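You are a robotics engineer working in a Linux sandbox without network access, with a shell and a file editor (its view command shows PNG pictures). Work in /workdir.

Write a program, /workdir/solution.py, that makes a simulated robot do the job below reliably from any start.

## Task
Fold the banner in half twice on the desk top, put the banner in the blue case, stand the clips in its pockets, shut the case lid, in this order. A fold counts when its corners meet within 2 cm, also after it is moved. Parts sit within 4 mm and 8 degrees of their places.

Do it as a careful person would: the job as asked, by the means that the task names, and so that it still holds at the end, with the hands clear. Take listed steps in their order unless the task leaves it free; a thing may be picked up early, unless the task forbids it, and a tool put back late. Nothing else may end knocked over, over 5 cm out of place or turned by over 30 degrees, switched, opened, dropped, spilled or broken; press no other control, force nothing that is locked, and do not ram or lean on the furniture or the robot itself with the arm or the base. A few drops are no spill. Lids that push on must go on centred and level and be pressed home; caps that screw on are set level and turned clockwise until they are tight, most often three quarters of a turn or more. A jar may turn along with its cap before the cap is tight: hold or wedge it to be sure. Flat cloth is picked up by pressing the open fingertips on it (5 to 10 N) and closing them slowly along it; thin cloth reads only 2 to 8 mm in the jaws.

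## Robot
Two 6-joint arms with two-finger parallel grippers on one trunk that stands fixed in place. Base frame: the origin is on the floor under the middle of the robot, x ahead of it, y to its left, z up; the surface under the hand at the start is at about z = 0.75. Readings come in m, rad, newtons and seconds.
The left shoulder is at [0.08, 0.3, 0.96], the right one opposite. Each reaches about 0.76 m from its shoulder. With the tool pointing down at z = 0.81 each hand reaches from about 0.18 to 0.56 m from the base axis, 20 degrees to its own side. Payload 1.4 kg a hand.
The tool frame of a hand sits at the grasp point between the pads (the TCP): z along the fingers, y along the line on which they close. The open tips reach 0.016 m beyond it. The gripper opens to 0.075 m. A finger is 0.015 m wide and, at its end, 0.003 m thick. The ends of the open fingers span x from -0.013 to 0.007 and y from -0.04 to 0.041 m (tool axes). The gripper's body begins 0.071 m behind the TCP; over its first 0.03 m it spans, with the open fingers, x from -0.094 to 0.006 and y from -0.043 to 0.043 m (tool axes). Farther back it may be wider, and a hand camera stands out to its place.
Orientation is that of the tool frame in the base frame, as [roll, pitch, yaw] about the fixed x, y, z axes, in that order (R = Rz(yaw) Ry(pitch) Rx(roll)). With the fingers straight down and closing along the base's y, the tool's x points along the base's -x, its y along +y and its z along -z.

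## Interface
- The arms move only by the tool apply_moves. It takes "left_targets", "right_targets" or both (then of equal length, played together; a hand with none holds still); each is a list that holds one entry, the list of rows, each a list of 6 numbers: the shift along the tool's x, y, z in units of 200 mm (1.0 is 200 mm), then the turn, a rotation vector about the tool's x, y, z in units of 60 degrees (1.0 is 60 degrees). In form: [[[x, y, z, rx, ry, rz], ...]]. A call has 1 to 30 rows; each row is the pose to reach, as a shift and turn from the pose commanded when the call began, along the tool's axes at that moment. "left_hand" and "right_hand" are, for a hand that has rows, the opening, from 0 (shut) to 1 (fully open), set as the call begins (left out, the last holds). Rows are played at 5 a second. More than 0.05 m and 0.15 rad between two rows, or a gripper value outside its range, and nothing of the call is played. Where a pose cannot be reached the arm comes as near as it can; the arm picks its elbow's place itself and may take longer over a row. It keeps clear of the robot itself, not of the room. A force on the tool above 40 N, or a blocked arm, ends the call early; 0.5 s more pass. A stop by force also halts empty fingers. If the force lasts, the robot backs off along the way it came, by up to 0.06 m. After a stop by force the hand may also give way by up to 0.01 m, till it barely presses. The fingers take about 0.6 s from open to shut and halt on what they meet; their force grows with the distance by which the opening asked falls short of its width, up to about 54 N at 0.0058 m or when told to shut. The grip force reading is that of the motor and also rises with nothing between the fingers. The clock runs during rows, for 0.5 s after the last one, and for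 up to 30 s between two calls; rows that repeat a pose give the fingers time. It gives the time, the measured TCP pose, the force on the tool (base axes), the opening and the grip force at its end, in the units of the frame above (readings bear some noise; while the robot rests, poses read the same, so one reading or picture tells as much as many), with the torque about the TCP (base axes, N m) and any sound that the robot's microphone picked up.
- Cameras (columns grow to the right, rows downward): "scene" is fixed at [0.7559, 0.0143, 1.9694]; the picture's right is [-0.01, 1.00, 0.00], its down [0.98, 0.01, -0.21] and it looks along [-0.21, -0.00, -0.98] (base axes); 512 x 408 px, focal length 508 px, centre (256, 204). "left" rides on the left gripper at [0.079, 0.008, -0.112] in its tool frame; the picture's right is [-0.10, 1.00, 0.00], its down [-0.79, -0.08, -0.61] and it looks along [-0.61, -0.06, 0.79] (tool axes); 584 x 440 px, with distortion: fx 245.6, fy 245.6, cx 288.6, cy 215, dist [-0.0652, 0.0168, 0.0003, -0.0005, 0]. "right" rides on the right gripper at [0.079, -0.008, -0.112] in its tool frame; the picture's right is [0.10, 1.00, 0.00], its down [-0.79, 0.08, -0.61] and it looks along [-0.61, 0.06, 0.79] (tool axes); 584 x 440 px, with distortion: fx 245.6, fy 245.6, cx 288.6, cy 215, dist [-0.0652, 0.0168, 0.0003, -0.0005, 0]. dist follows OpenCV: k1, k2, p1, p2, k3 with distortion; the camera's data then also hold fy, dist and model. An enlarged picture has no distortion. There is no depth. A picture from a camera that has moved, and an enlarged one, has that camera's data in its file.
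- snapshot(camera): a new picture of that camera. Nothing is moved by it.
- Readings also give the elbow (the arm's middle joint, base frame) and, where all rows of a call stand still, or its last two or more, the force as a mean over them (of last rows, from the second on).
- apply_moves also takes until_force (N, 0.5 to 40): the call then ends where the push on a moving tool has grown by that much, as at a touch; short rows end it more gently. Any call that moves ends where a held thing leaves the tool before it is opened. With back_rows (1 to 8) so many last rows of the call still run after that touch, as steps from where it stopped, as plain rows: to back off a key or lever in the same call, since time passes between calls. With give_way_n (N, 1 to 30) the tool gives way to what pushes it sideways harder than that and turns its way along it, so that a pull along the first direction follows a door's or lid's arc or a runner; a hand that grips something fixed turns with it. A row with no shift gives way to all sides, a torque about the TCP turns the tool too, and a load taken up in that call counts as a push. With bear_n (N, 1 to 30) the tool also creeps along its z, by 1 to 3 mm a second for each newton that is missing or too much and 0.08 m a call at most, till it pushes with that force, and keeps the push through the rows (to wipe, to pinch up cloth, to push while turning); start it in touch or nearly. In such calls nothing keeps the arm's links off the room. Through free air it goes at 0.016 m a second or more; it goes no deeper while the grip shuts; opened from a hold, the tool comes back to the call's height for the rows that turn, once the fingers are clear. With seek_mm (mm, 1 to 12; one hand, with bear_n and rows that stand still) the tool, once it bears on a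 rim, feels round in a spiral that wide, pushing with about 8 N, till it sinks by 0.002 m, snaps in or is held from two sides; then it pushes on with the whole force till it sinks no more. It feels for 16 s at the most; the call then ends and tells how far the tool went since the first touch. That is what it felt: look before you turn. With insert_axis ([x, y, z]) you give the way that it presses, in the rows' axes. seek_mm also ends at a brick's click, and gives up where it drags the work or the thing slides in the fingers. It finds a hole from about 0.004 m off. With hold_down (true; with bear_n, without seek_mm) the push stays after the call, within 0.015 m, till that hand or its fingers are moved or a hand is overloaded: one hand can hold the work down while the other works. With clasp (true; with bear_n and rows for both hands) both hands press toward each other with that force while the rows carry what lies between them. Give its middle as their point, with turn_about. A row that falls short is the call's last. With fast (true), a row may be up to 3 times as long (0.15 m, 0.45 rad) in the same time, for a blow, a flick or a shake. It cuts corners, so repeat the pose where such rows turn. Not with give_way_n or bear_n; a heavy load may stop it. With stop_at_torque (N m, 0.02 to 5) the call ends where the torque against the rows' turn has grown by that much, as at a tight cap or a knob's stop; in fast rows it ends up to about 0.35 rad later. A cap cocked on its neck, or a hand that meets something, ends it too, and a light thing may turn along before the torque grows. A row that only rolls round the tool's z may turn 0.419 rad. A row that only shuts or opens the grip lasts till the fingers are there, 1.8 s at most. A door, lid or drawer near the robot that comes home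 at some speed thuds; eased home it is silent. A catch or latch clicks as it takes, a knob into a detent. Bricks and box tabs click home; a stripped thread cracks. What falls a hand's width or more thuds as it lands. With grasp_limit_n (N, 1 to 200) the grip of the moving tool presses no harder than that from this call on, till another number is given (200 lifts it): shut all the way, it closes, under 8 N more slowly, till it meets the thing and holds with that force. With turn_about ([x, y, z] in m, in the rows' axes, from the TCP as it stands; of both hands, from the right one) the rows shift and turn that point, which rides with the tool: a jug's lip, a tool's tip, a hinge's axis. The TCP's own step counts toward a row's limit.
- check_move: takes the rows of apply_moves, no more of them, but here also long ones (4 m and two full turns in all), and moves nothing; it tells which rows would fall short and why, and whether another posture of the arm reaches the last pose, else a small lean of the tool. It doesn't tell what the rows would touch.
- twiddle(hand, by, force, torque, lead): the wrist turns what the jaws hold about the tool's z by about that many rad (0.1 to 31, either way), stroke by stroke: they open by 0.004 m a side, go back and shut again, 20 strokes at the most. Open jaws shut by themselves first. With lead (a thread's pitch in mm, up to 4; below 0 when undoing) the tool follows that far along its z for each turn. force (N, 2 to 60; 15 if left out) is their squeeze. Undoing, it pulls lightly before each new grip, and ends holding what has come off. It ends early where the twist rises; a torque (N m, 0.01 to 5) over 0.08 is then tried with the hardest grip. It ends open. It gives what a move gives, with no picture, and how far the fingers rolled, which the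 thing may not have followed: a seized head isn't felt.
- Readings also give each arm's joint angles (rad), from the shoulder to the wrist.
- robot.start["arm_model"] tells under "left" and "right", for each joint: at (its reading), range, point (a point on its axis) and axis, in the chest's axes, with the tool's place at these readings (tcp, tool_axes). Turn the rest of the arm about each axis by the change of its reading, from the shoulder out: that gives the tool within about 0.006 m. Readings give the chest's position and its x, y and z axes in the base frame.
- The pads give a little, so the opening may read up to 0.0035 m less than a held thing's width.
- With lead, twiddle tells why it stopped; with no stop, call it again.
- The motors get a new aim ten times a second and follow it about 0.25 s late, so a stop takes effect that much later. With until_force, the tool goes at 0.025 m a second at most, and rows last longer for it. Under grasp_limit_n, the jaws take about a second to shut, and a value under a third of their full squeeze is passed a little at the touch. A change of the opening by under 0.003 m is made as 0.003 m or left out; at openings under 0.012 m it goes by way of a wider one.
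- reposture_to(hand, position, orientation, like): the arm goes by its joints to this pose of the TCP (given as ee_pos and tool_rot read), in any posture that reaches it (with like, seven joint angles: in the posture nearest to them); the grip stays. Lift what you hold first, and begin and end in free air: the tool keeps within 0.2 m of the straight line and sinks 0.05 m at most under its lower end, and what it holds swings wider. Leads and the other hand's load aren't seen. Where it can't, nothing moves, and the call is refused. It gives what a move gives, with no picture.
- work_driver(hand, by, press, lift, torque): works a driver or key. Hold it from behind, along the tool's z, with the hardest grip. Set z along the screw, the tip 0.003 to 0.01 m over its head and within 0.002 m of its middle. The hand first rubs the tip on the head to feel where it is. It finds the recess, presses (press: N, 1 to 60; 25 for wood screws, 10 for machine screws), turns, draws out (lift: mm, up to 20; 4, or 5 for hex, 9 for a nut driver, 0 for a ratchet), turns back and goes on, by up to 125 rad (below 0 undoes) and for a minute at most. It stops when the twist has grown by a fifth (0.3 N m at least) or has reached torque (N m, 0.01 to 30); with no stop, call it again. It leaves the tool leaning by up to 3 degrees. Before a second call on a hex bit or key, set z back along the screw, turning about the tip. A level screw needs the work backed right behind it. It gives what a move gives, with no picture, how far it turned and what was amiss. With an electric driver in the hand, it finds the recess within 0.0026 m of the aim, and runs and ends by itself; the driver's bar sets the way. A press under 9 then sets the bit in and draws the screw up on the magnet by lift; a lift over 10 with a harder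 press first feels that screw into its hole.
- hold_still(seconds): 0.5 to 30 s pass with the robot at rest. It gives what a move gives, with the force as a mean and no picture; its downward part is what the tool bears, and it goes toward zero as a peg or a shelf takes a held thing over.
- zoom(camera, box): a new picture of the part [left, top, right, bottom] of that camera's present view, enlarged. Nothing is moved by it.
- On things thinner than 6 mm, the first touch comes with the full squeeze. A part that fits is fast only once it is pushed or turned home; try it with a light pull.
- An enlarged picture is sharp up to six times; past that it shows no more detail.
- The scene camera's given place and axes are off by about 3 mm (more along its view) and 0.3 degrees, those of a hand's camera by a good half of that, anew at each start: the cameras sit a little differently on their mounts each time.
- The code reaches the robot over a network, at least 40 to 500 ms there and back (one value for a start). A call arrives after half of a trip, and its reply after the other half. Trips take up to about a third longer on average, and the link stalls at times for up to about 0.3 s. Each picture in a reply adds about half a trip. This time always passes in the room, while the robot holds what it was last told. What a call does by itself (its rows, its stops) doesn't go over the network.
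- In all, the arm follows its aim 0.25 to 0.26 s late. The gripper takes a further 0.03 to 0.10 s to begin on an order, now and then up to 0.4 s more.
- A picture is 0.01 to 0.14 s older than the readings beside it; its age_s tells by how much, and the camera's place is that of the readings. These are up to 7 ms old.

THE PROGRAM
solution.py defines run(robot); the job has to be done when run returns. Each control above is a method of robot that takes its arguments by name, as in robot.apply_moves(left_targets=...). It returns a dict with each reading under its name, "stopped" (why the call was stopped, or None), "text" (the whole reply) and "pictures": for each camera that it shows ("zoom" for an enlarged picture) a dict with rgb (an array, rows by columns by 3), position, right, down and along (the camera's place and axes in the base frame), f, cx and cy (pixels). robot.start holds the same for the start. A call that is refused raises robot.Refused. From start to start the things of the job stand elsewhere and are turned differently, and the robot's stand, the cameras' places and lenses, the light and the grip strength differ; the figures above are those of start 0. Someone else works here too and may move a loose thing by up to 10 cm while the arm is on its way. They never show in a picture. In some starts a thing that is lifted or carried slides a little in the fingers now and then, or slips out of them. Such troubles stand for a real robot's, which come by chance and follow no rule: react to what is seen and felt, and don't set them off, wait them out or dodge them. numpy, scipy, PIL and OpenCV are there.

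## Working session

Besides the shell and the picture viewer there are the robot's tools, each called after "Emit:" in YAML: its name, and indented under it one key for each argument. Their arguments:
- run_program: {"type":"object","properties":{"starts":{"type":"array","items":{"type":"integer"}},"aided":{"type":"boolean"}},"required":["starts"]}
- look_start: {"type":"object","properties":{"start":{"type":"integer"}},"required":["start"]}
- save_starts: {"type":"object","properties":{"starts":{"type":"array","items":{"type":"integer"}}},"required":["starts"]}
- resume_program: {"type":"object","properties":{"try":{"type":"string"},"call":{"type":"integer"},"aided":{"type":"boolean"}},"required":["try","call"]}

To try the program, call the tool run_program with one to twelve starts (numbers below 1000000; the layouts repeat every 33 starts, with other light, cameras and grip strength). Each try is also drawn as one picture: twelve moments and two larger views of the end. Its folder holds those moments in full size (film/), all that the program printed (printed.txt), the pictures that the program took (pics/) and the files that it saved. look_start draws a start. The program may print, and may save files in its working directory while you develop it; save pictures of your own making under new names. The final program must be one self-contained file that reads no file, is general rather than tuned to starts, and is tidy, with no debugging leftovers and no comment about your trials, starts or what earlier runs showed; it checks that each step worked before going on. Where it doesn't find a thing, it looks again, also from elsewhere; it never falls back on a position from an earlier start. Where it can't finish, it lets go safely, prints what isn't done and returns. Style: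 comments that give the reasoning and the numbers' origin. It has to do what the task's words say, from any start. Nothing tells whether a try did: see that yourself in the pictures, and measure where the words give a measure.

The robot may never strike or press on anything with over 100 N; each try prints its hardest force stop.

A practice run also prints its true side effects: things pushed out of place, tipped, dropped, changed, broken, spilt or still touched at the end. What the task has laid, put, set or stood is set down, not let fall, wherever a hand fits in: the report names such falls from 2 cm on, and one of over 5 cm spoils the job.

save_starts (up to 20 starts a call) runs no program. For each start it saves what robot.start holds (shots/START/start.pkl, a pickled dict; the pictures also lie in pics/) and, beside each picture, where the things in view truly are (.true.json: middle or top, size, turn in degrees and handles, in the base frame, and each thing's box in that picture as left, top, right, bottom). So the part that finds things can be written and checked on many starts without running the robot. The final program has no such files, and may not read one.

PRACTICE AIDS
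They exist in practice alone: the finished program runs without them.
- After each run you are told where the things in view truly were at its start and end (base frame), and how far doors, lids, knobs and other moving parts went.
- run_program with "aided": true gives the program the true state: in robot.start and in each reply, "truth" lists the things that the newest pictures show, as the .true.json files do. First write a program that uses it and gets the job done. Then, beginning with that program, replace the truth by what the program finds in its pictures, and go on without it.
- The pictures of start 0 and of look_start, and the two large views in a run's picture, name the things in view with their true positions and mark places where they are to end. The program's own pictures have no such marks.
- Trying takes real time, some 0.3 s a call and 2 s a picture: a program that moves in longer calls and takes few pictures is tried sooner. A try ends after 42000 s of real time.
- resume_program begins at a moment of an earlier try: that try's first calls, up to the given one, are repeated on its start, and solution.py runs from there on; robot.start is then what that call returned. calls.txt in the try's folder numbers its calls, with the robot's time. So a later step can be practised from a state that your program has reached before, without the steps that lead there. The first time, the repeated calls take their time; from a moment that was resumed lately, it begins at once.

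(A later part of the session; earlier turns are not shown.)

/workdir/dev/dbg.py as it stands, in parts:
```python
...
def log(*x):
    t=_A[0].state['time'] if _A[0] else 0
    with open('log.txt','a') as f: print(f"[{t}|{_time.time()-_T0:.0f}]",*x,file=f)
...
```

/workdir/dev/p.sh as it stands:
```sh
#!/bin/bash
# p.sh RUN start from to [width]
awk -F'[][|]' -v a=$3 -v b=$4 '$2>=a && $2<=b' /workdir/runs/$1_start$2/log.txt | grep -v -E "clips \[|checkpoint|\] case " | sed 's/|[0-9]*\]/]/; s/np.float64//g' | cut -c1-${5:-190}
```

View /workdir/v/a.png

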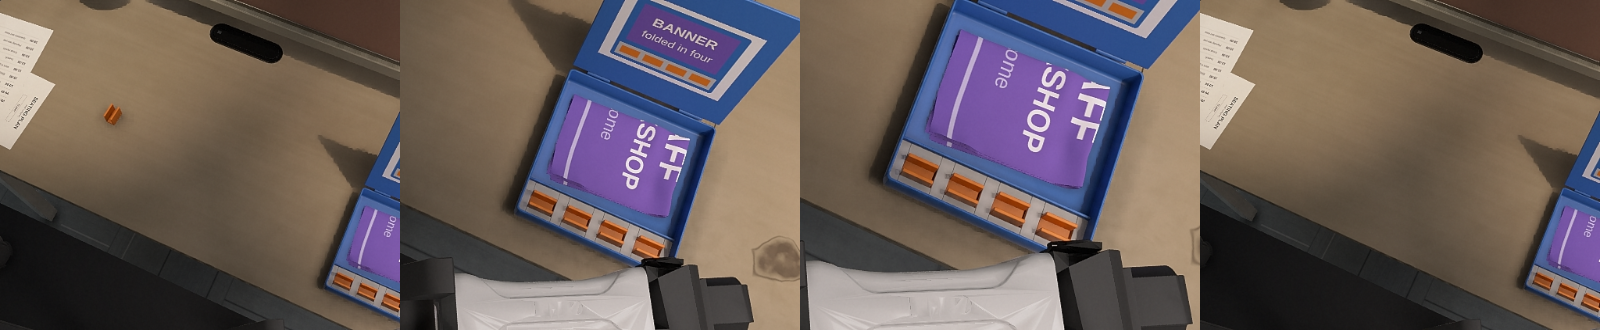

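View /workdir/v/b.png

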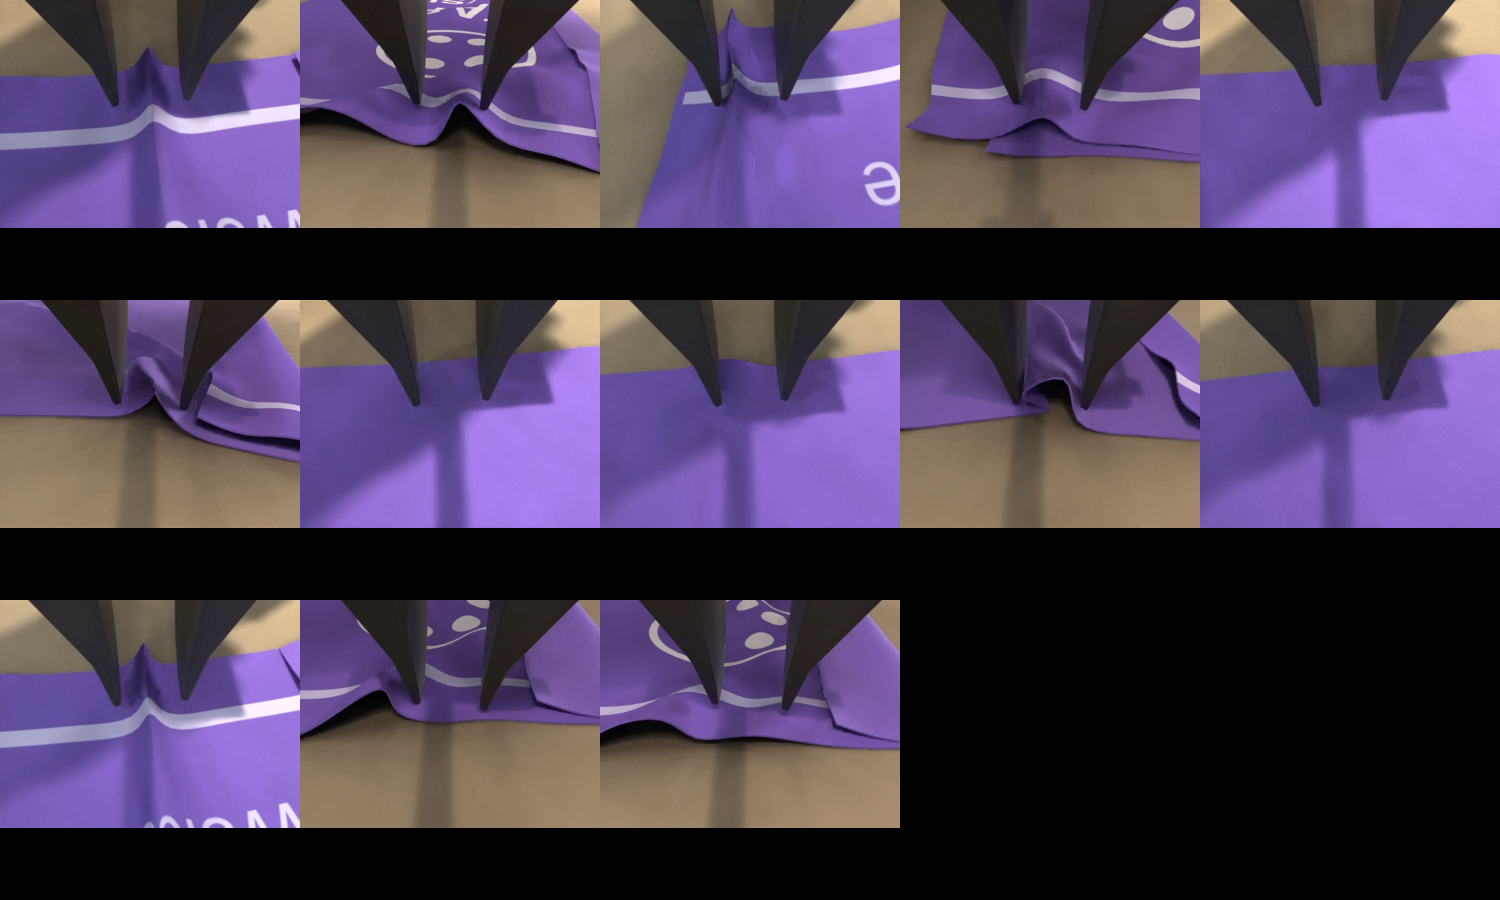

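```bash
cd /workdir; for s in 76 93 79 82 70 66 68 86 88 90 81 73; do echo -n "$s: pleats $(grep -c 'pleat . .*press' runs/051_start$s/log.txt) pinches $(grep -c '\] pinch ' runs/051_start$s/log.txt);  "; done; echo; for s in 76 93 79 82 70 66 68 86 88 81 73; do grep -E "\] (pleat|pinch) " runs/051_start$s/log.txt | awk -v s=$s '{for(i=1;i<=NF;i++) if($i=="gap") g=$(i+1); if (g<0.0012|| g>0.007) print s,$0}' | sed 's/|[0-9]*\]/]/' | cut -c1-170; done
```

```text
76: pleats 14 pinches 7;  93: pleats 10 pinches 4;  79: pleats 6 pinches 16;  82: pleats 6 pinches 3;  70: pleats 6 pinches 8;  66: pleats 14 pinches 8;  68: pleats 12 pinches 3;  86: pleats 18 pinches 10;  88: pleats 6 pinches 4;  90: pleats 22 pinches 3;  81: pleats 10 pinches 14;  73: pleats 0 pinches 19;  
76 [725.6] pleat l [358,198] yaw 1 tilt 0.0 [52,18]  press -1,-2,-1 shut -5,-2,-1 risen -1,-2,-1 nipped -1,-3,-1 gap 0.0129 light [0.0145] again [0.0125]
76 [788.3] pleat l [372,210] yaw 2 tilt 0.0 [46,12]  press -0,-1,-1 shut -3,-1,-1 risen 1,1,2 nipped -0,1,2 gap 0.0125 light [0.0145] again [0.0125]
79 [100.0] pinch r [385,96] ang 88 yaw 35 tilt 0.1 askew 11  press -1,2,2 shut 16,-7,4 up 24,-1,24 gap 0.0
79 [255.3] pinch r [343,227] ang 71 yaw 33 tilt 0.6 askew 23  press 2,5,7 shut 27,-21,8 up 21,2,13 gap 0.0
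79 [265.6] pinch r [343,227] ang 71 yaw 33 tilt 0.6 askew 23  press 0,-1,7 shut 26,-11,7 up 30,-1,18 gap 0.0
70 [106.9] pinch l [392,44] ang 54 yaw -121 tilt 0.0 askew 0  press -0,1,-1 shut -10,2,-1 up 17,-3,23 gap 0.0
70 [116.6] pinch l [392,44] ang 54 yaw -121 tilt 0.0 askew 0  press 1,-1,-0 shut 37,1,-0 up 27,3,22 gap 0.0
66 [98.5] pinch l [415,128] ang 48 yaw 2 tilt 0.0 askew 90  press 1,-0,0 shut -6,1,-0 up 0,-2,22 gap 0.0115
66 [109.2] pinch l [415,128] ang 48 yaw 2 tilt 0.0 askew 90  press 1,-0,0 shut 12,1,0 up 2,-1,22 gap 0.0106
86 [567.7] pleat l [365,182] yaw 2 tilt 0.0 [53,19]  press 0,-1,-1 shut -3,-1,-1 risen 0,-1,-1 nipped 1,1,0 gap 0.0127 light [0.0144] again [0.0127]
86 [621.3] pleat l [372,194] yaw 1 tilt 0.0 [55,21]  press 1,1,-1 shut 7,0,-2 risen 0,1,0 nipped -0,-0,1 gap 0.0125 light [0.0145] again [0.0126]
86 [655.0] pleat l [421,415] yaw 89 tilt 0.0 [60,36]  press -2,-0,-1 shut 20,-3,-1 risen 1,0,1 nipped 1,0,1 gap 0.0142 
86 [673.3] pinch l [448,61] ang 180 yaw -90 tilt 0.0 askew 0  press -0,1,1 shut 26,1,0 up 22,2,21 gap 0.0
88 [142.7] pinch l [455,251] ang 55 yaw -75 tilt 0.0 askew 0  press 1,2,-1 shut 30,2,-0 up 22,2,27 gap 0.0
81 [109.5] pinch l [461,377] ang 180 yaw 90 tilt 0.0 askew 0  press 3,1,2 shut 25,-0,0 up 24,-1,23 gap 0.0
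81 [586.5] pinch l [417,217] ang 180 yaw -90 tilt 0.0 askew 0  press -0,0,0 shut 25,6,-0 up 25,2,24 gap 0.0
73 [325.7] pinch l [546,247] ang 180 yaw -90 tilt 0.0 askew 0  press -1,2,1 shut 33,8,0 up 23,5,19 gap 0.0
73 [385.8] pinch r [417,-69] ang 125 yaw -1 tilt 0.0 askew 0  press -0,1,1 shut 11,-1,0 up 22,2,23 gap 0.0104
```

```bash
cd /workdir; dev/p.sh 051 76 580 800 170 | grep -v "TRUE\|sheet"; echo; dev/p.sh 051 86 460 640 170 | grep -v "TRUE\|sheet"; echo; dev/p.sh 051 66 565 700 170 | grep -v "TRUE\|sheet"
```

```text
[582.4] FOLD1 true 15 True top-bottom l,r ['[-2,4,0]', '[2,8,12]'] [[-1,209,1],[1,205,1],[1,-208,1],[3,-200,13]]
[599.8] pleat l [498,188] yaw 1 tilt 0.0 [60,36]  press 1,-0,-0 shut -5,-0,-1 risen -1,-1,-1 nipped 0,0,1 gap 0.0023 
[606.5]   keel rid0 [[0,199,1],[1,196,1],[3,-200,1],[4,-193,13]] [0, 0] seen [32,16]
[626.9] pleat l [348,188] yaw 1 tilt 0.0 [52,18]  press -1,-2,-1 shut -4,-2,-1 risen -1,-1,0 nipped 1,1,0 gap 0.003 light [0.0046] again [0.0036]
[634.0]   keel rid1 [[1,191,1],[2,188,1],[2,-191,1],[4,-183,13]] [0, 0] seen [42,34]
[641.5]    hover r [2,3,4]
[652.4]    risen 11 [-1,2,0]
[661.4]    shut [0,0,1] 0.0125 light [0.0145] again [0.0125]
[661.4]   keel right [[9,190,1],[10,188,1],[11,-189,1],[8,-175,13]] [0.0396, 0.0125]
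[682.4] FOLD1 true 15 True top-bottom l,r ['[0,5,0]', '[-2,10,11]'] [[0,211,1],[0,206,1],[6,-209,1],[4,-199,12]]
[682.4] FLATTENED [411,421] 1
[696.6] pleat l [506,197] yaw 0 tilt 0.0 [60,36]  press 1,1,-1 shut 5,0,-1 risen 0,1,-1 nipped 0,0,-1 gap 0.0026 
[703.4]   keel rid0 [[0,200,1],[0,196,1],[6,-199,1],[4,-189,13]] [0, 0] seen [36,16]
[725.6] pleat l [358,198] yaw 1 tilt 0.0 [52,18]  press -1,-2,-1 shut -5,-2,-1 risen -1,-2,-1 nipped -1,-3,-1 gap 0.0129 light [0.0145] again [0.0125]
[730.1] RIDGE 1 not held
[745.3] FOLD1 true 18 False top-bottom l,r ['[1,6,0]', '[-5,13,11]'] [[1,211,1],[0,205,1],[10,-211,1],[4,-198,12]]
[745.3] FLATTENED [410,424] 3
[760.0] pleat l [514,204] yaw -1 tilt 0.0 [60,36]  press -0,1,-1 shut -4,1,-1 risen -0,1,1 nipped -0,-0,1 gap 0.002 
[766.7]   keel rid0 [[0,197,1],[-2,192,1],[4,-195,1],[3,-183,13]] [0, 0] seen [58,22]
[788.3] pleat l [372,210] yaw 2 tilt 0.0 [46,12]  press -0,-1,-1 shut -3,-1,-1 risen 1,1,2 nipped -0,1,2 gap 0.0125 light [0.0145] again [0.0125]
[792.8] RIDGE 1 not held
[799.6] TIME UP

[461.6] FOLD1 true 11 True top-bottom l,r ['[-3,0,0]', '[-6,-6,7]'] [[1,207,1],[-2,207,1],[0,-207,16],[7,-201,9]]
[477.6] pleat l [501,178] yaw 2 tilt 0.0 [60,36]  press -2,2,-1 shut 7,1,-2 risen -0,1,1 nipped 0,1,-0 gap 0.0022 
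[488.1]   keel rid0 [[-1,202,1],[-3,202,2],[0,-201,17],[5,-195,10]] [0, 0] seen [33,11]
[496.1] STOP row 1 (left hand): the held thing left the tool
[504.8] pleat l [354,175] yaw 5 tilt 0.0 [57,23]  press -1,-2,-1 shut -6,-2,1 risen 1,-0,-1 nipped 1,2,0 gap 0.002 light [0.0023] again [0.002]
[512.5]   keel rid1 [[1,196,1],[-3,194,1],[-5,-184,4],[24,-189,10]] [0, 0] seen [38,22]
[526.9] FOLD1 true 25 False top-bottom l,r ['[-2,7,0]', '[24,-5,4]'] [[-1,200,1],[-2,207,1],[-3,-204,3],[20,-209,7]]
[526.9] FLATTENED [413,425] 4
[540.3] pleat l [512,186] yaw 2 tilt 0.0 [60,36]  press -1,1,-1 shut 2,-0,-2 risen -0,0,0 nipped 0,1,-1 gap 0.0022 
[546.2]   keel rid0 [[-3,190,1],[-4,198,1],[-4,-192,3],[18,-196,8]] [0, 0] seen [39,15]
[567.7] pleat l [365,182] yaw 2 tilt 0.0 [53,19]  press 0,-1,-1 shut -3,-1,-1 risen 0,-1,-1 nipped 1,1,0 gap 0.0127 light [0.0144] again [0.0127]
[571.5] RIDGE 1 not held
[585.2] FOLD1 true 30 False top-bottom l,r ['[-1,13,0]', '[28,-8,7]'] [[-1,199,1],[-2,212,1],[-4,-201,1],[24,-209,8]]
[585.2] FLATTENED [410,432] 8
[599.3] pleat l [520,194] yaw 1 tilt 0.0 [60,36]  press -1,1,-1 shut -5,1,-1 risen 0,1,-0 nipped -1,1,-1 gap 0.0023 
[605.2]   keel rid0 [[-4,187,1],[-2,199,1],[-4,-191,1],[22,-196,8]] [0, 0] seen [39,13]
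[621.3] pleat l [372,194] yaw 1 tilt 0.0 [55,21]  press 1,1,-1 shut 7,0,-2 risen 0,1,0 nipped -0,-0,1 gap 0.0125 light [0.0145] again [0.0126]
[625.1] RIDGE 1 not held
[638.7] FOLD1 true 33 False top-bottom l,r ['[1,14,0]', '[31,-9,8]'] [[-4,196,1],[-3,210,1],[-2,-201,1],[29,-209,9]]
[638.7] FLATTENED [410,429] 9
[638.7] UNFOLD True

[570.4] FOLD1 true 4 True top-bottom l,r ['[1,-3,1]', '[-3,2,2]'] [[-1,209,1],[0,206,2],[0,-205,3],[3,-207,1]]
[585.7] pleat l [507,140] yaw 1 tilt 0.0 [60,36]  press 1,-0,1 shut -6,1,0 risen 1,1,3 nipped 1,3,7 gap 0.0018 
[591.4]   keel rid0 [[-2,202,1],[-1,200,2],[-1,-196,5],[-2,-203,1]] [0, 0] seen [39,10]
[610.6] pleat l [362,137] yaw 3 tilt 0.0 [58,24]  press 1,1,0 shut 3,1,-0 risen -2,-2,1 nipped -3,-3,1 gap 0.0022 light [0.0025] again [0.0022]
[616.8]   keel rid1 [[-3,190,1],[-1,188,2],[-1,-186,4],[-2,-190,1]] [0, 0] seen [40,36]
[621.8]    hover r [1,1,0]
[629.1]    risen 14 [1,1,0]
[637.1]    shut [0,-2,1] 0.0025 light [0.0029] again [0.0025]
[637.1]   keel right [[0,186,1],[2,184,2],[6,-187,4],[5,-190,1]] [0.0402, 0.0025]
[639.9]    hover l [-1,0,2]
[648.4]    risen 9 [0,0,-2]
[650.7]    shut [-1,0,3] 0.0 
[650.7]   keel miss [[0,186,1],[2,184,2],[6,-187,4],[5,-190,1]] [0.0, 0.0025]
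[655.0]    risen 5 [-1,1,0]
[659.0]    shut [5,0,6] 0.0 
[659.0]   keel miss [[0,186,1],[2,184,2],[6,-187,4],[5,-190,1]] [0.0, 0.0025]
[659.0]   keel left [[0,186,1],[2,184,2],[6,-187,4],[5,-190,1]] [0.0, 0.0025]
[662.7]    hover l [0,2,-2]
[670.0]    risen 10 [0,0,1]
[674.3]    shut [2,0,0] 0.0 
[674.3]   keel miss [[0,186,1],[2,184,2],[6,-187,4],[5,-190,1]] [0.0, 0.0025]
[678.7]    risen 6 [-1,1,-1]
[681.8]    shut [-1,-1,-1] 0.0 
[681.8]   keel miss [[0,186,1],[2,184,2],[6,-187,4],[5,-190,1]] [0.0, 0.0025]
[681.8]   keel left [[0,186,1],[2,184,2],[6,-187,4],[5,-190,1]] [0.0, 0.0025]
```

```bash
cd /workdir; cat > dev/cl.py <<'E'
# cl.py RUN cols W start:from:to[:substr] ...  hand close-ups
import sys,glob,cv2,numpy as np,os
R,cols,W=sys.argv[1],int(sys.argv[2]),int(sys.argv[3]); ims=[]
for spec in sys.argv[4:]:
    s,a,b,*k=spec.split(':')
    for f in sorted(glob.glob(f'/workdir/runs/{R}_start{s}/close_*')):
        n=os.path.basename(f)[6:-4]
        if float(a)<=float(n.split('_')[0])<=float(b) and (not k or any(x in n for x in k[0].split(','))):
            i=cv2.imread(f); i=cv2.resize(i,(W,W*3//4),interpolation=cv2.INTER_AREA); cv2.putText(i,s+' '+n,(3,i.shape[0]-5),0,.45,(0,255,255),1); ims.append(i)
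ims+=[ims[0]*0]*(-len(ims)%cols)
cv2.imwrite('/workdir/v/a.png',np.vstack([np.hstack(ims[k:k+cols]) for k in range(0,len(ims),cols)])); print(len(ims))
E
python3 dev/cl.py 051 7 230 76:607:662:hover,shut,risen,nipped,r_h 76:704:727:hover,shut,nipped 86:489:570:hover,shut,nipped 66:592:660:hover,shut,nipped,_h
```

```text
28
```

View /workdir/v/a.png

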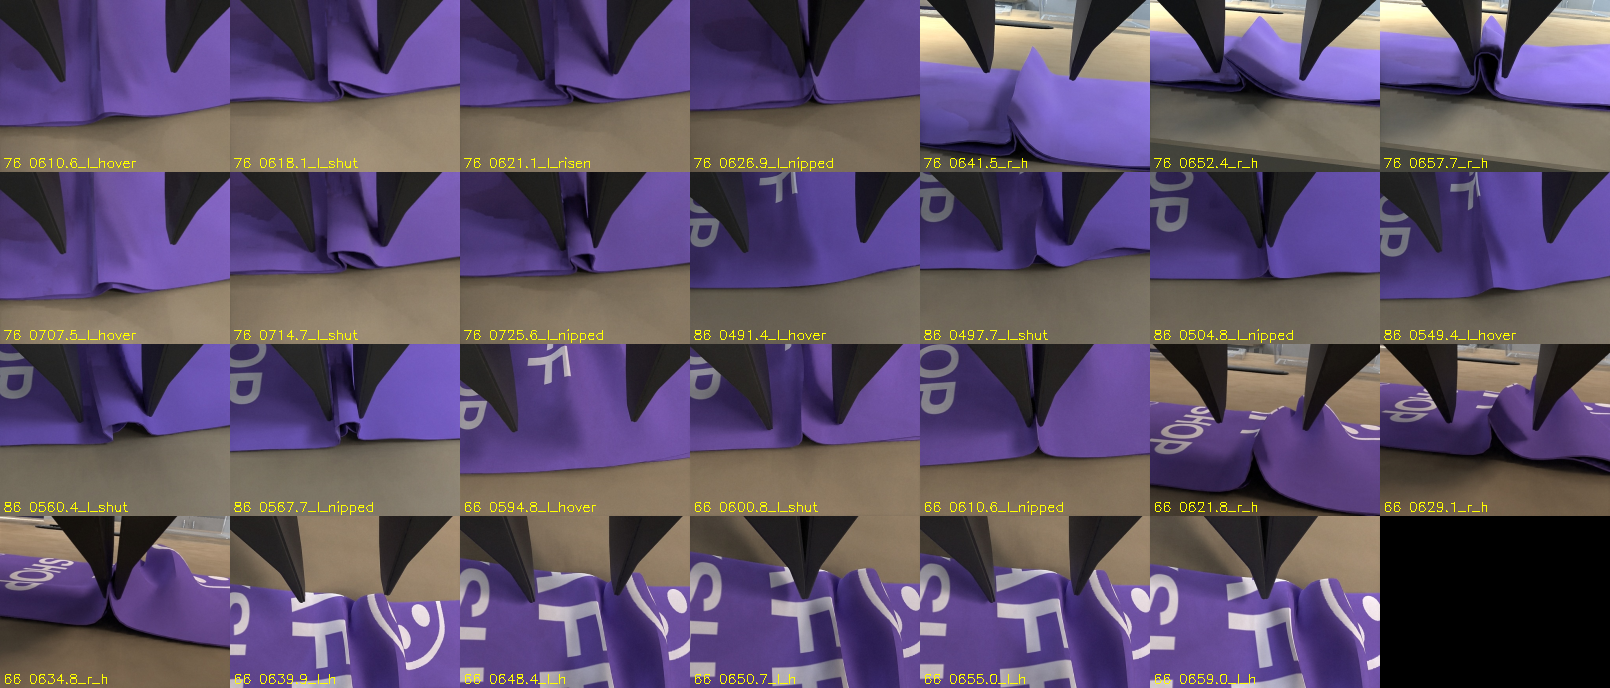

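```bash
cd /workdir; dev/p.sh 051 73 100 805 150 | grep -v "TRUE\|shaken" | sed -E 's/press.*up [^ ]* //; s/TEXT [0-9]+ (.*) hand out of reach.*short by/REACH \1/; s/ ext.*corners//' | cut -c1-130
```

```text
[102.6] sheet [493,127] 0.22 w 80 d [226,230,233,217,228] [('3', 83), ('0', 95)] A 0.034
[102.6] ROUND diagonal False
[116.1] STOP row 1 (left hand): the held thing left the tool
[121.9] pinch l [458,164] ang 22 yaw -21 tilt 0.0 askew 90  gap 0.0029
[131.2]    single ['[3,6,28,26]']
[136.2] trailing r exp [386,-85] off [106,176] from holder 203 2.3
[146.8] STOP row 1 (right hand): the held thing left the tool
[152.2] pinch r [492,91] ang 44 yaw 82 tilt 0.6 askew 68  gap 0.0021
[163.3] taut 434
[163.3]    taut ['[3,10,45,32]', '[46,38,2,26]']
[177.2]    single ['[45,36,2,23]']
[181.2] trailing l exp [386,45] off [12,-45] from holder 305 0.9
[194.9] pinch l [397,0] ang 86 yaw 24 tilt 0.0 askew 0  gap 0.0025
[203.0] taut 366
[203.0]    taut ['[2,4,38,19]', '[38,35,2,26]']
[217.2]    single ['[2,5,38,39]']
[220.9] trailing r exp [386,-85] off [-59,83] from holder 273 1.6
[234.8] pinch r [326,-2] ang 99 yaw -32 tilt 0.0 askew 0  gap 0.0023
[242.6] taut 356
[242.6]    taut ['[2,4,37,38]', '[37,35,4,17]']
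[255.8]    single ['[43,38,4,16]']
[259.9] trailing l exp [386,45] off [64,-55] from holder 301 1.5
[273.7] pinch l [450,-10] ang 93 yaw -35 tilt 0.1 askew 0  gap 0.0025
[281.9] taut 374
[281.9]    taut ['[5,15,37,38]', '[40,35,4,17]']
[281.9] lane [301,108] 0.0 cost 1.3
[307.9] sheet [432,113] -0.06 w 309 d [184,152,145,154,160] [('1', 91), ('3', 92)] A 0.058
[307.9] ROUND diagonal True
[325.7] pinch l [546,247] ang 180 yaw -90 tilt 0.0 askew 0  gap 0.0
[339.8] pinch l [546,247] ang 180 yaw -90 tilt 0.0 askew 0  gap 0.0027
[358.7] pinch l [489,-9] ang 180 yaw -90 tilt 0.3 askew 0  gap 0.0017
[368.0]    single ['[41,45,16,7]']
[371.8] trailing r exp [386,-85] off [31,17] from holder 334 0.9
[385.8] pinch r [417,-69] ang 125 yaw -1 tilt 0.0 askew 0  gap 0.0104
[399.3] pinch r [417,-69] ang 125 yaw -1 tilt 0.0 askew 0  gap 0.0021
[408.2] taut 394
[408.2]    taut ['[35,42,19,6]', '[20,4,35,35]']
[421.6]    single ['[23,4,33,43]']
[425.6] trailing l exp [386,45] off [-67,-35] from holder 321 1.1
[438.4] pinch l [319,10] ang 108 yaw 9 tilt 0.0 askew 0  gap 0.0023
[447.4] taut 387
[447.4]    taut ['[35,41,16,5]', '[21,4,35,43]']
[460.1]    single ['[39,42,14,6]']
[463.9] trailing r exp [386,-85] off [-27,78] from holder 273 1.6
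[478.5] pinch r [359,-7] ang 85 yaw 134 tilt 0.0 askew 0  gap 0.0021
[485.7] taut 349
[485.7]    taut ['[34,41,15,6]', '[8,14,40,39]']
[498.2]    single ['[5,15,38,35]']
[502.2] trailing l exp [386,45] off [59,-60] from holder 295 1.1
[516.7] pinch l [445,-15] ang 94 yaw -13 tilt 0.1 askew 0  gap 0.0017
[527.1] taut 414
[527.1]    taut ['[35,37,2,23]', '[8,14,42,33]']
[527.1] lane [301,135] 0.0 cost 0.4
[542.7] upper left striped left 0.08
[550.7] trailing l exp [365,220] off [-11,-50] from holder 307 0.6
[561.1] STOP row 1 (left hand): the held thing left the tool
[566.4] pinch l [354,170] ang 94 yaw -94 tilt 0.0 askew 0  gap 0.0021
[576.4] taut 360
[576.4]    taut ['[31,29,22,1]', '[8,14,36,37]']
[576.4] lane [301,138] 0.0 cost 1.1
[603.9] sheet [471,73] 0.7 w 380 d [210,214,164,128,90] [('29', 57), ('23', 61)] A 0.046
[603.9] ROUND diagonal False
[622.5] pinch l [590,322] ang 62 yaw -41 tilt 0.3 askew 0  gap 0.0019
[632.5]    single ['[35,43,22,4]']
[636.3] trailing r exp [386,-85] off [91,30] from holder 332 1.3
[650.3] pinch r [477,-55] ang 82 yaw 20 tilt 0.1 askew 0  gap 0.0021
[659.5] taut 397
[659.5]    taut ['[37,45,21,4]', '[12,10,40,40]']
[672.8]    single ['[13,8,37,38]']
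[676.8] trailing l exp [386,45] off [9,-28] from holder 322 0.9
[690.9] pinch l [395,17] ang 127 yaw 8 tilt 0.0 askew 0  gap 0.0021
[700.2] taut 383
[700.2]    taut ['[36,43,16,4]', '[13,10,40,39]']
[713.4]    single ['[38,43,16,4]']
[717.2] trailing r exp [386,-85] off [38,23] from holder 328 1.0
[731.2] pinch r [424,-62] ang 82 yaw 29 tilt 0.0 askew 0  gap 0.0021
[742.3] taut 438
[742.3]    taut ['[35,45,18,4]', '[23,1,38,46]']
[742.3] lane [301,147] 0.0 cost 0.4
[757.9] upper right striped right 0.28
[767.3] trailing r exp [356,61] off [-13,-5] from holder 369 0.5
[782.7] pinch r [343,56] ang 89 yaw 113 tilt 0.0 askew 0  gap 0.0017
[792.8] taut 362
[792.8]    taut ['[38,42,18,4]', '[3,26,47,36]']
[792.8] lane [301,108] 0.0 cost 1.2
[800.0] TIME UP
```

```bash
cd /workdir; dev/p.sh 051 81 354 805 170 | grep -v "TRUE\|shaken" | sed -E 's/ ext.*corners//;s/TEXT [0-9]+ (.*) hand out of reach.*short by/REACH \1/' | cut -c1-150
```

```text
[354.8] sheet [335,225] 0.09 w 413 d [260,258,255,252,246] [('5', 91), ('5', 91)] A 0.103
[354.8] ROUND turn True
[370.4] pleat l [358,433] yaw 94 tilt 0.0 [60,36]  press 2,1,-2 shut 1,3,-1 risen 1,0,0 nipped 0,1,1 gap 0.0022 
[370.4] pleat r [396,24] yaw 94 tilt 0.0 [60,36]  press -0,-0,1 shut -2,0,1 risen 1,1,1 nipped -0,-0,1 gap 0.0022 
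[374.9] taut 386
[374.9]    taut ['[46,40,2,22]', '[24,3,41,46]']
[374.9] lane [304,228] 0.0 cost 2.5
[398.6] sheet [327,237] -0.02 w 420 d [241,242,253,258,257] [('8', 91), ('2', 90)] A 0.103
[398.6] plan ([('[480,441]', 88, 0), ('[472,29]', 91, 0.3)], '[359,198]') 3.4
[422.0] pleat l [480,441] yaw 88 tilt 0.0 [60,36]  press -0,-2,-1 shut 1,-2,-1 risen 2,-1,-1 nipped 2,-0,-1 gap 0.002 
[422.0] pleat r [472,29] yaw 91 tilt 0.3 [60,36]  press -2,-1,3 shut -1,7,2 risen 0,0,1 nipped -1,-1,-3 gap 0.0018 
[428.0]    still [[-26,-198,-129],[15,-191,-132],[10,217,-127],[-14,205,-125]] span 379
[433.0]    down [[-111,-203,-5],[-112,-194,-8],[-124,219,-11],[-122,206,1]] span 379
[440.9] sheet [372,202] 0.04 w 418 d [151,150,147,150,151] [('4', 93), ('1', 91)] A 0.059
[440.9] FOLD1 true 18 True top-bottom l,r ['[0,-13,12]', '[1,-8,4]'] [[-1,-206,8],[-2,-198,4],[2,215,1],[2,202,13]]
[458.8] pleat l [508,207] yaw 2 tilt 0.0 [60,36]  press 0,1,-1 shut -5,1,-1 risen 1,1,-0 nipped 1,2,0 gap 0.002 
[469.0] sheet [386,207] 0.08 w 396 d [155,156,149,156,154] [('4', 93), ('4', 89)] A 0.056
[469.0]   keel rid0 [[0,-194,8],[-2,-190,4],[4,205,1],[3,192,13]] [0, 0] seen [42,21]
[483.6] pleat l [361,205] yaw 5 tilt 0.0 [47,13]  press -2,-0,-1 shut -2,-0,-1 risen -1,-2,-0 nipped -1,-3,1 gap 0.0022 light [0.0024] again [0.0022]
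[489.1] sheet [382,204] 0.09 w 380 d [148,155,150,155,154] [('5', 94), ('3', 90)] A 0.053
[489.1]   keel rid1 [[-2,-186,7],[1,-186,4],[4,197,1],[-8,151,13]] [0, 0] seen [52,37]
[494.4]    hover r [-2,0,-2]
[502.4]    risen 10 [0,-1,-2]
[509.3]    shut [0,0,1] 0.002 light [0.0022] again [0.002]
[509.3]   keel right [[22,-186,7],[25,-186,4],[28,198,1],[16,153,13]] [0.04, 0.002]
[512.8]    hover l [-1,0,1]
[520.6]    risen 9 [1,0,1]
[527.2]    shut [-1,-1,4] 0.002 light [0.0033] again [0.0022]
[527.2]   keel left [[22,-185,8],[26,-185,4],[28,199,1],[16,153,13]] [0.0022, 0.002]
[527.2] plan [376,204] [(0.0, 0.75), (0.75, 0.0)] ('[414,262]', -1.5) 1.4
[540.1]    still [[0,-69,-192],[9,13,-229],[5,18,-235],[-34,-61,-183]] span 111
[554.8]    down [[-173,-94,-11],[-222,-5,-11],[-227,-1,-11],[-173,-71,1]] span 115
[565.7]    opened 107 [[23,-94,1],[-25,-7,1],[-32,-2,1],[22,-72,14]]
[568.5]    FOLD2 178 107 [[23,-94,1],[-25,-7,1],[-32,-2,1],[22,-72,14]]
[572.7] sheet [342,140] 0.2 w 185 d [185,174,165,152,142] [('0', 98), ('0', 102)] A 0.034
[572.7] UNFOLD False
[572.7] sheet [342,140] 0.2 w 186 d [185,174,165,153,142] [('0', 98), ('0', 102)] A 0.034
[572.7] ROUND diagonal True
[586.5] pinch l [417,217] ang 180 yaw -90 tilt 0.0 askew 0  press -0,0,0 shut 25,6,-0 up 25,2,24 gap 0.0
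[597.0] pinch l [417,217] ang 180 yaw -90 tilt 0.0 askew 0  press -0,-0,-0 shut 34,4,-0 up 32,3,24 gap 0.002
[605.2]    single ['[30,38,22,5]']
[608.1] trailing r exp [389,65] off [52,99] from holder 255 1.4
[620.2] pinch r [441,164] ang 101 yaw 9 tilt 0.8 askew 23  press 2,-0,7 shut 30,-18,8 up 22,-2,16 gap 0.0024
[625.4] taut 339
[625.4]    taut ['[33,35,22,5]', '[5,1,37,33]']
[638.0]    single ['[5,1,38,39]']
[641.1] trailing l exp [389,180] off [-16,-56] from holder 293 1.1
[651.0] pinch l [374,124] ang 111 yaw 15 tilt 0.0 askew 0  press -1,-1,-1 shut 23,3,-0 up 25,-1,24 gap 0.0022
[657.5] taut 366
[657.5]    taut ['[37,38,18,2]', '[5,1,36,37]']
[668.2]    single ['[38,44,19,2]']
[671.2] trailing r exp [389,65] off [49,17] from holder 335 1.1
[682.8] pinch r [438,82] ang 101 yaw 33 tilt 0.3 askew 0  press -0,-0,3 shut 14,-13,4 up 22,2,15 gap 0.0018
[691.0] taut 446
[691.0]    taut ['[36,45,21,2]', '[25,1,37,45]']
[691.0] lane [304,301] 0.0 cost 1.2
[692.6] REACH right 0.004 m and 0.0 rad)
[706.9] upper right striped right 0.28
[715.7] trailing r exp [356,215] off [-16,15] from holder 356 0.5
[728.0] pinch r [341,230] ang 85 yaw 93 tilt 0.6 askew 11  press -1,2,6 shut 31,15,7 up 22,2,17 gap 0.0018
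[735.6] taut 350
[735.6]    taut ['[34,43,20,2]', '[2,24,44,35]']
[735.6] lane [304,318] 0.0 cost 2.5
[759.2] sheet [395,332] 0.02 w 412 d [223,222,220,215,209] [('1', 91), ('8', 93)] A 0.086
[759.2] ROUND turn False
[777.4] pleat l [434,535] yaw 86 tilt 0.0 [60,36]  press 1,-1,-0 shut 3,-1,-0 risen -2,-1,1 nipped -2,-1,1 gap 0.002 
[777.4] pleat r [441,130] yaw 96 tilt 0.6 [60,36]  press 7,9,6 shut 5,16,6 risen -3,-3,-8 nipped -2,-2,-8 gap 0.002 
[783.3] taut 384
[783.3]    taut ['[47,39,2,23]', '[21,4,41,44]']
[783.3] lane [304,228] 0.0 cost 13.6
[799.3] TIME UP
```

```bash
cd /workdir; for s in 93 79 82 70 68 88 66 81 86 76; do echo "== $s"; awk '/FOLD1 true/{on=1} /ROUND|UNFOLD|STOWED/{on=0} on' runs/051_start$s/log.txt | grep -E "FOLD1 true|pleat l|keel rid|shut \[|FOLD2|left the tool" | sed -E 's/^\[([0-9]+)\.[0-9]\|[0-9]+\] */\1 /; s/top-bottom l,r//; s/yaw.*tilt [0-9.]* //; s/ press.* gap/ gap/; s/ again.*//; s/\[0, 0\] //; s/\[(-?[0-9]+),(-?[0-9]+),(-?[0-9]+)\]/\1,\2,\3 /g; s/ ,/ /g' | cut -c1-125 | awk '{ if ($2=="pleat"||$2=="shut") printf "%s | ", $0; else print }'; done
```

```text
== 93
422 FOLD1 true 6 True  ['0,-1,1 ', '-2,6,0 '] [0,205,2 0,206,1 3,-210,1 1,-204,1 ]
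440 pleat l [512,180] [60,36]  gap 0.002  | 447 keel rid0 [-1,196,2 -1,196,1 2,-201,1 0,-194,1 ] seen [36,20]
465 pleat l [363,182] [48,14]  gap 0.0027 light [0.0048] | 472 keel rid1 [-1,188,2 -2,188,1 0,-190,1 1,-187,2 ] seen [39,37]
496 shut 0,-1,-1  0.0027 light [0.0037] | 518 shut 2,-1,3  0.002 light [0.0034] | 564 FOLD2 149 11 [11,-75,5 9,-73,2 10,-75,1 19,-77,1 ]
575 shut 0,-1,0  0.0027 light [0.0048] | == 79
479 FOLD1 true 8 True  ['-2,7,3 ', '1,8,1 '] [-1,210,4 1,203,1 2,-211,1 3,-203,2 ]
493 pleat l [490,250] [60,36]  gap 0.0022  | 499 keel rid0 [-1,202,4 1,196,1 1,-202,1 3,-193,2 ] seen [28,18]
515 pleat l [341,251] [50,16]  gap 0.0033 light [0.004] | 521 keel rid1 [-2,189,5 2,186,1 0,-190,1 3,-182,2 ] seen [35,41]
540 shut 1,1,4  0.0015 light [0.0026] | 559 shut 3,0,7  0.0024 light [0.0033] | 602 FOLD2 150 17 [4,-39,9 10,-36,2 12,-42,2 19,-37,1 ]
611 shut 1,1,-3  0.0026 light [0.0046] | == 82
271 FOLD1 true 6 True  ['1,6,0 ', '0,1,1 '] [-1,209,1 -2,203,1 0,-204,2 0,-205,1 ]
286 pleat l [500,-31] [60,36]  gap 0.0023  | 293 keel rid0 [-1,198,1 -3,192,1 0,-193,2 -1,-194,1 ] seen [30,23]
311 pleat l [358,-33] [45,11]  gap 0.0036 light [0.0052] | 318 keel rid1 [0,192,1 -2,185,1 0,-186,2 -1,-187,1 ] seen [31,36]
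340 shut -1,-3,0  0.0031 light [0.0044] | 358 shut -3,0,-3  0.0  | 368 shut 5,-1,6  0.0018 light [0.0021] | 409 FOLD2 153 12 [7,-83,2 13,-82,3 18,-87,1 15,-88,2 ]
418 shut -1,-1,-2  0.0026 light [0.0044] | == 70
416 FOLD1 true 11 True  ['3,-10,2 ', '-1,4,0 '] [-5,-203,1 -4,-207,1 -5,208,1 -2,198,3 ]
432 pleat l [499,19] [60,36]  gap 0.0022  | 438 keel rid0 [-5,-192,2 -5,-196,1 -5,198,1 -2,188,3 ] seen [33,21]
458 pleat l [352,20] [47,13]  gap 0.0036 light [0.0062] | 464 keel rid1 [-5,-185,2 -5,-189,1 -4,190,1 -2,180,3 ] seen [40,36]
484 shut 1,1,1  0.003 light [0.0046] | 505 shut -4,0,-4  0.002 light [0.0032] | 547 FOLD2 148 12 [23,-75,1 13,-74,2 12,-79,3 20,-73,4 ]
556 shut -1,0,-1  0.0022 light [0.0042] | == 68
336 FOLD1 true 8 True  ['1,-5,6 ', '-4,-2,1 '] [1,208,1 2,203,7 0,-209,2 4,-207,1 ]
352 pleat l [502,158] [60,36]  gap 0.002  | 358 keel rid0 [1,200,1 1,195,7 -1,-202,2 1,-202,1 ] seen [37,14]
376 pleat l [355,157] [54,20]  gap 0.002 light [0.0022] | 382 keel rid1 [0,195,1 0,190,7 -2,-188,2 8,-195,2 ] seen [46,24]
397 FOLD1 true 10 True  ['2,2,6 ', '-9,5,1 '] [0,203,1 2,205,7 -2,-205,2 7,-211,1 ]
412 pleat l [516,173] [58,34]  gap 0.0022  | 418 keel rid0 [-1,194,1 2,196,7 -3,-196,2 5,-201,2 ] seen [40,13]
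436 pleat l [365,171] [55,21]  gap 0.0031 light [0.0036] | 442 keel rid1 [-1,185,1 1,186,7 -2,-186,2 7,-193,2 ] seen [48,31]
463 shut 1,3,3  0.0034 light [0.0045] | 481 shut 1,0,1  0.0022 light [0.0034] | 530 FOLD2 148 12 [11,-83,2 16,-84,9 22,-80,1 12,-79,1 ]
538 shut 1,1,2  0.0025 light [0.0042] | == 88
376 FOLD1 true 7 True  ['1,-7,1 ', '-3,-2,1 '] [-2,206,1 -1,199,2 -5,-210,2 -2,-208,1 ]
395 pleat l [503,181] [60,36]  gap 0.0021  | 402 keel rid0 [-2,198,1 -2,190,2 -5,-201,2 -3,-199,1 ] seen [34,18]
426 pleat l [353,185] [50,16]  gap 0.0038 light [0.0051] | 433 keel rid1 [-2,188,1 -1,181,2 -5,-191,2 -1,-191,1 ] seen [40,37]
461 shut -2,-1,-2  0.0032 light [0.0047] | 487 shut 1,-1,2  0.0017 light [0.0029] | 534 FOLD2 150 10 [6,-66,2 11,-64,3 13,-73,1 9,-67,1 ]
545 shut 0,0,-2  0.003 light [0.0042] | == 66
570 FOLD1 true 4 True  ['1,-3,1 ', '-3,2,2 '] [-1,209,1 0,206,2 0,-205,3 3,-207,1 ]
585 pleat l [507,140] [60,36]  gap 0.0018  | 591 keel rid0 [-2,202,1 -1,200,2 -1,-196,5 -2,-203,1 ] seen [39,10]
610 pleat l [362,137] [58,24]  gap 0.0022 light [0.0025] | 616 keel rid1 [-3,190,1 -1,188,2 -1,-186,4 -2,-190,1 ] seen [40,36]
637 shut 0,-2,1  0.0025 light [0.0029] | 650 shut -1,0,3  0.0  | 659 shut 5,0,6  0.0  | 674 shut 2,0,0  0.0  | 681 shut -1,-1,-1  0.0  | 700 FOLD1 true 3 True  ['2,-2,1 ', '2,2,2 '] [-3,208,1 -1,206,2 0,-206,3 -2,-208,1 ]
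715 pleat l [514,149] [60,36]  gap 0.0022  | 721 keel rid0 [-2,199,1 0,197,2 -1,-196,3 -2,-199,1 ] seen [37,18]
738 pleat l [365,146] [50,16]  gap 0.0032 light [0.0051] | 744 keel rid1 [-3,191,1 0,190,2 -1,-189,3 -2,-192,1 ] seen [42,32]
764 shut 1,0,4  0.003 light [0.004] | 782 shut -1,0,1  0.0024 light [0.0024] | == 81
440 FOLD1 true 18 True  ['0,-13,12 ', '1,-8,4 '] [-1,-206,8 -2,-198,4 2,215,1 2,202,13 ]
458 pleat l [508,207] [60,36]  gap 0.002  | 469 keel rid0 [0,-194,8 -2,-190,4 4,205,1 3,192,13 ] seen [42,21]
483 pleat l [361,205] [47,13]  gap 0.0022 light [0.0024] | 489 keel rid1 [-2,-186,7 1,-186,4 4,197,1 -8,151,13 ] seen [52,37]
509 shut 0,0,1  0.002 light [0.0022] | 527 shut -1,-1,4  0.002 light [0.0033] | 568 FOLD2 178 107 [23,-94,1 -25,-7,1 -32,-2,1 22,-72,14 ]
== 86
461 FOLD1 true 11 True  ['-3,0,0 ', '-6,-6,7 '] [1,207,1 -2,207,1 0,-207,16 7,-201,9 ]
477 pleat l [501,178] [60,36]  gap 0.0022  | 488 keel rid0 [-1,202,1 -3,202,2 0,-201,17 5,-195,10 ] seen [33,11]
496 STOP row 1 (left hand): the held thing left the tool
504 pleat l [354,175] [57,23]  gap 0.002 light [0.0023] | 512 keel rid1 [1,196,1 -3,194,1 -5,-184,4 24,-189,10 ] seen [38,22]
526 FOLD1 true 25 False  ['-2,7,0 ', '24,-5,4 '] [-1,200,1 -2,207,1 -3,-204,3 20,-209,7 ]
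540 pleat l [512,186] [60,36]  gap 0.0022  | 546 keel rid0 [-3,190,1 -4,198,1 -4,-192,3 18,-196,8 ] seen [39,15]
567 pleat l [365,182] [53,19]  gap 0.0127 light [0.0144] | 585 FOLD1 true 30 False  ['-1,13,0 ', '28,-8,7 '] [-1,199,1 -2,212,1 -4,-201,1 24,-209,8 ]
599 pleat l [520,194] [60,36]  gap 0.0023  | 605 keel rid0 [-4,187,1 -2,199,1 -4,-191,1 22,-196,8 ] seen [39,13]
621 pleat l [372,194] [55,21]  gap 0.0125 light [0.0145] | 638 FOLD1 true 33 False  ['1,14,0 ', '31,-9,8 '] [-4,196,1 -3,210,1 -2,-201,1 29,-209,9 ]
== 76
582 FOLD1 true 15 True  ['-2,4,0 ', '2,8,12 '] [-1,209,1 1,205,1 1,-208,1 3,-200,13 ]
599 pleat l [498,188] [60,36]  gap 0.0023  | 606 keel rid0 [0,199,1 1,196,1 3,-200,1 4,-193,13 ] seen [32,16]
626 pleat l [348,188] [52,18]  gap 0.003 light [0.0046] | 634 keel rid1 [1,191,1 2,188,1 2,-191,1 4,-183,13 ] seen [42,34]
661 shut 0,0,1  0.0125 light [0.0145] | 682 FOLD1 true 15 True  ['0,5,0 ', '-2,10,11 '] [0,211,1 0,206,1 6,-209,1 4,-199,12 ]
696 pleat l [506,197] [60,36]  gap 0.0026  | 703 keel rid0 [0,200,1 0,196,1 6,-199,1 4,-189,13 ] seen [36,16]
725 pleat l [358,198] [52,18]  gap 0.0129 light [0.0145] | 745 FOLD1 true 18 False  ['1,6,0 ', '-5,13,11 '] [1,211,1 0,205,1 10,-211,1 4,-198,12 ]
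760 pleat l [514,204] [60,36]  gap 0.002  | 766 keel rid0 [0,197,1 -2,192,1 4,-195,1 3,-183,13 ] seen [58,22]
788 pleat l [372,210] [46,12]  gap 0.0125 light [0.0145] | 
```

```bash
cd /workdir; cat > dev/seq.sh <<'E'
#!/bin/bash
# seq.sh RUN: event sequence per start
for d in /workdir/runs/$1_start*; do echo -n "${d##*start}: "; grep -E "FOLD[123] |UNFOLD|FLATTENED|RIDGE|DRAW|Traceback|CASE MOVED|checkpoint (stowed|clips)|ROUND" $d/log.txt | sed -E 's/^\[([0-9]+)\.[0-9]\|[0-9]+\] */\1 /; s/ top-bottom.*//; s/ \[\[.*//; s/ROUND //; s/checkpoint //; s/ true//; s/FLATTENED.*/flat/; s/FOLD/F/; s/ True/+/; s/ False/-/; s/diagonal/D/; s/turn/t/; s/UNF(OLD)?/U/; s/^[0-9]+ (t|U|flat)/\1/' | tr '\n' ';' ; echo; done
E
chmod +x dev/seq.sh; dev/seq.sh 048; ls runs | grep -E "^04[0-9]" | sed 's/_start.*//' | uniq -c | tr '\n' ' '
```

```text
35: 45 D-;t+;269 F1 26-;U+;309 D-;t-;t+;t-;t+;t-;t+;725 D-;t+;t-;t+;t-;t+;t-;1081 D+;
42: 66 D-;t+;270 F1 9+;396 F2 148 32;420 F3 29-;447 D-;t-;t+;687 F1 27-;U+;772 F1 8+;900 F2 151 13;922 F3 12+;922 stowed 589;
43: 107 D-;215 D-;266 D-;t+;t-;t+;653 F1 19-;U+;t-;t+;819 F1 43-;U+;899 F1 26-;U+;943 D-;
44: 77 D-;209 D-;t-;t-;t+;t-;t+;t-;566 D+;t+;t-;t+;t+;873 F1 5+;995 F2 157 38;1015 F3 38-;1042 D-;
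45: 78 D-;131 D-;t+;416 F1 10+;536 F2 152 15;557 F3 14-;583 D-;t+;t-;t+;853 F1 11+;979 F2 180 88;983 D-;
46: 67 D-;132 D-;t+;341 F1 17-;U+;376 D-;t-;t+;703 F1 17+;831 F2 161 63;854 F3 71-;941 D-;1062 D-;
48: 71 D-;t+;t+;t+;409 F1 23-;U+;494 F1 14-;U+;533 D-;709 D-;884 D-;t+;
50: 65 D-;t+;254 F1 10+;U+;364 D-;531 D-;t+;749 F1 5+;U+;860 D-;1021 D-;
53: 64 D-;t+;t-;t+;343 F1 28-;U+;385 D-;514 CASE MOVED [11,-13] -6;t+;640 F1 6+;U+;774 D-;t-;t+;1064 F1 41+;
57: 98 D-;t-;t-;t+;411 F1 68-;U+;457 D-;t+;t+;819 F1 2+;U+;954 D-;
58: 62 D-;t+;332 F1 28-;U+;373 D-;t-;t+;630 F1 11+;U+;770 D-;928 D-;
62: 69 D-;t+;311 F1 11+;U+;427 D-;t-;t+;717 F1 13+;831 F2 151 12;856 F3 5+;856 stowed 590;1045 clips 716;
      1 040       1 041       1 042       1 043       1 044       1 045      12 046       1 047      12 048       1 049 
```

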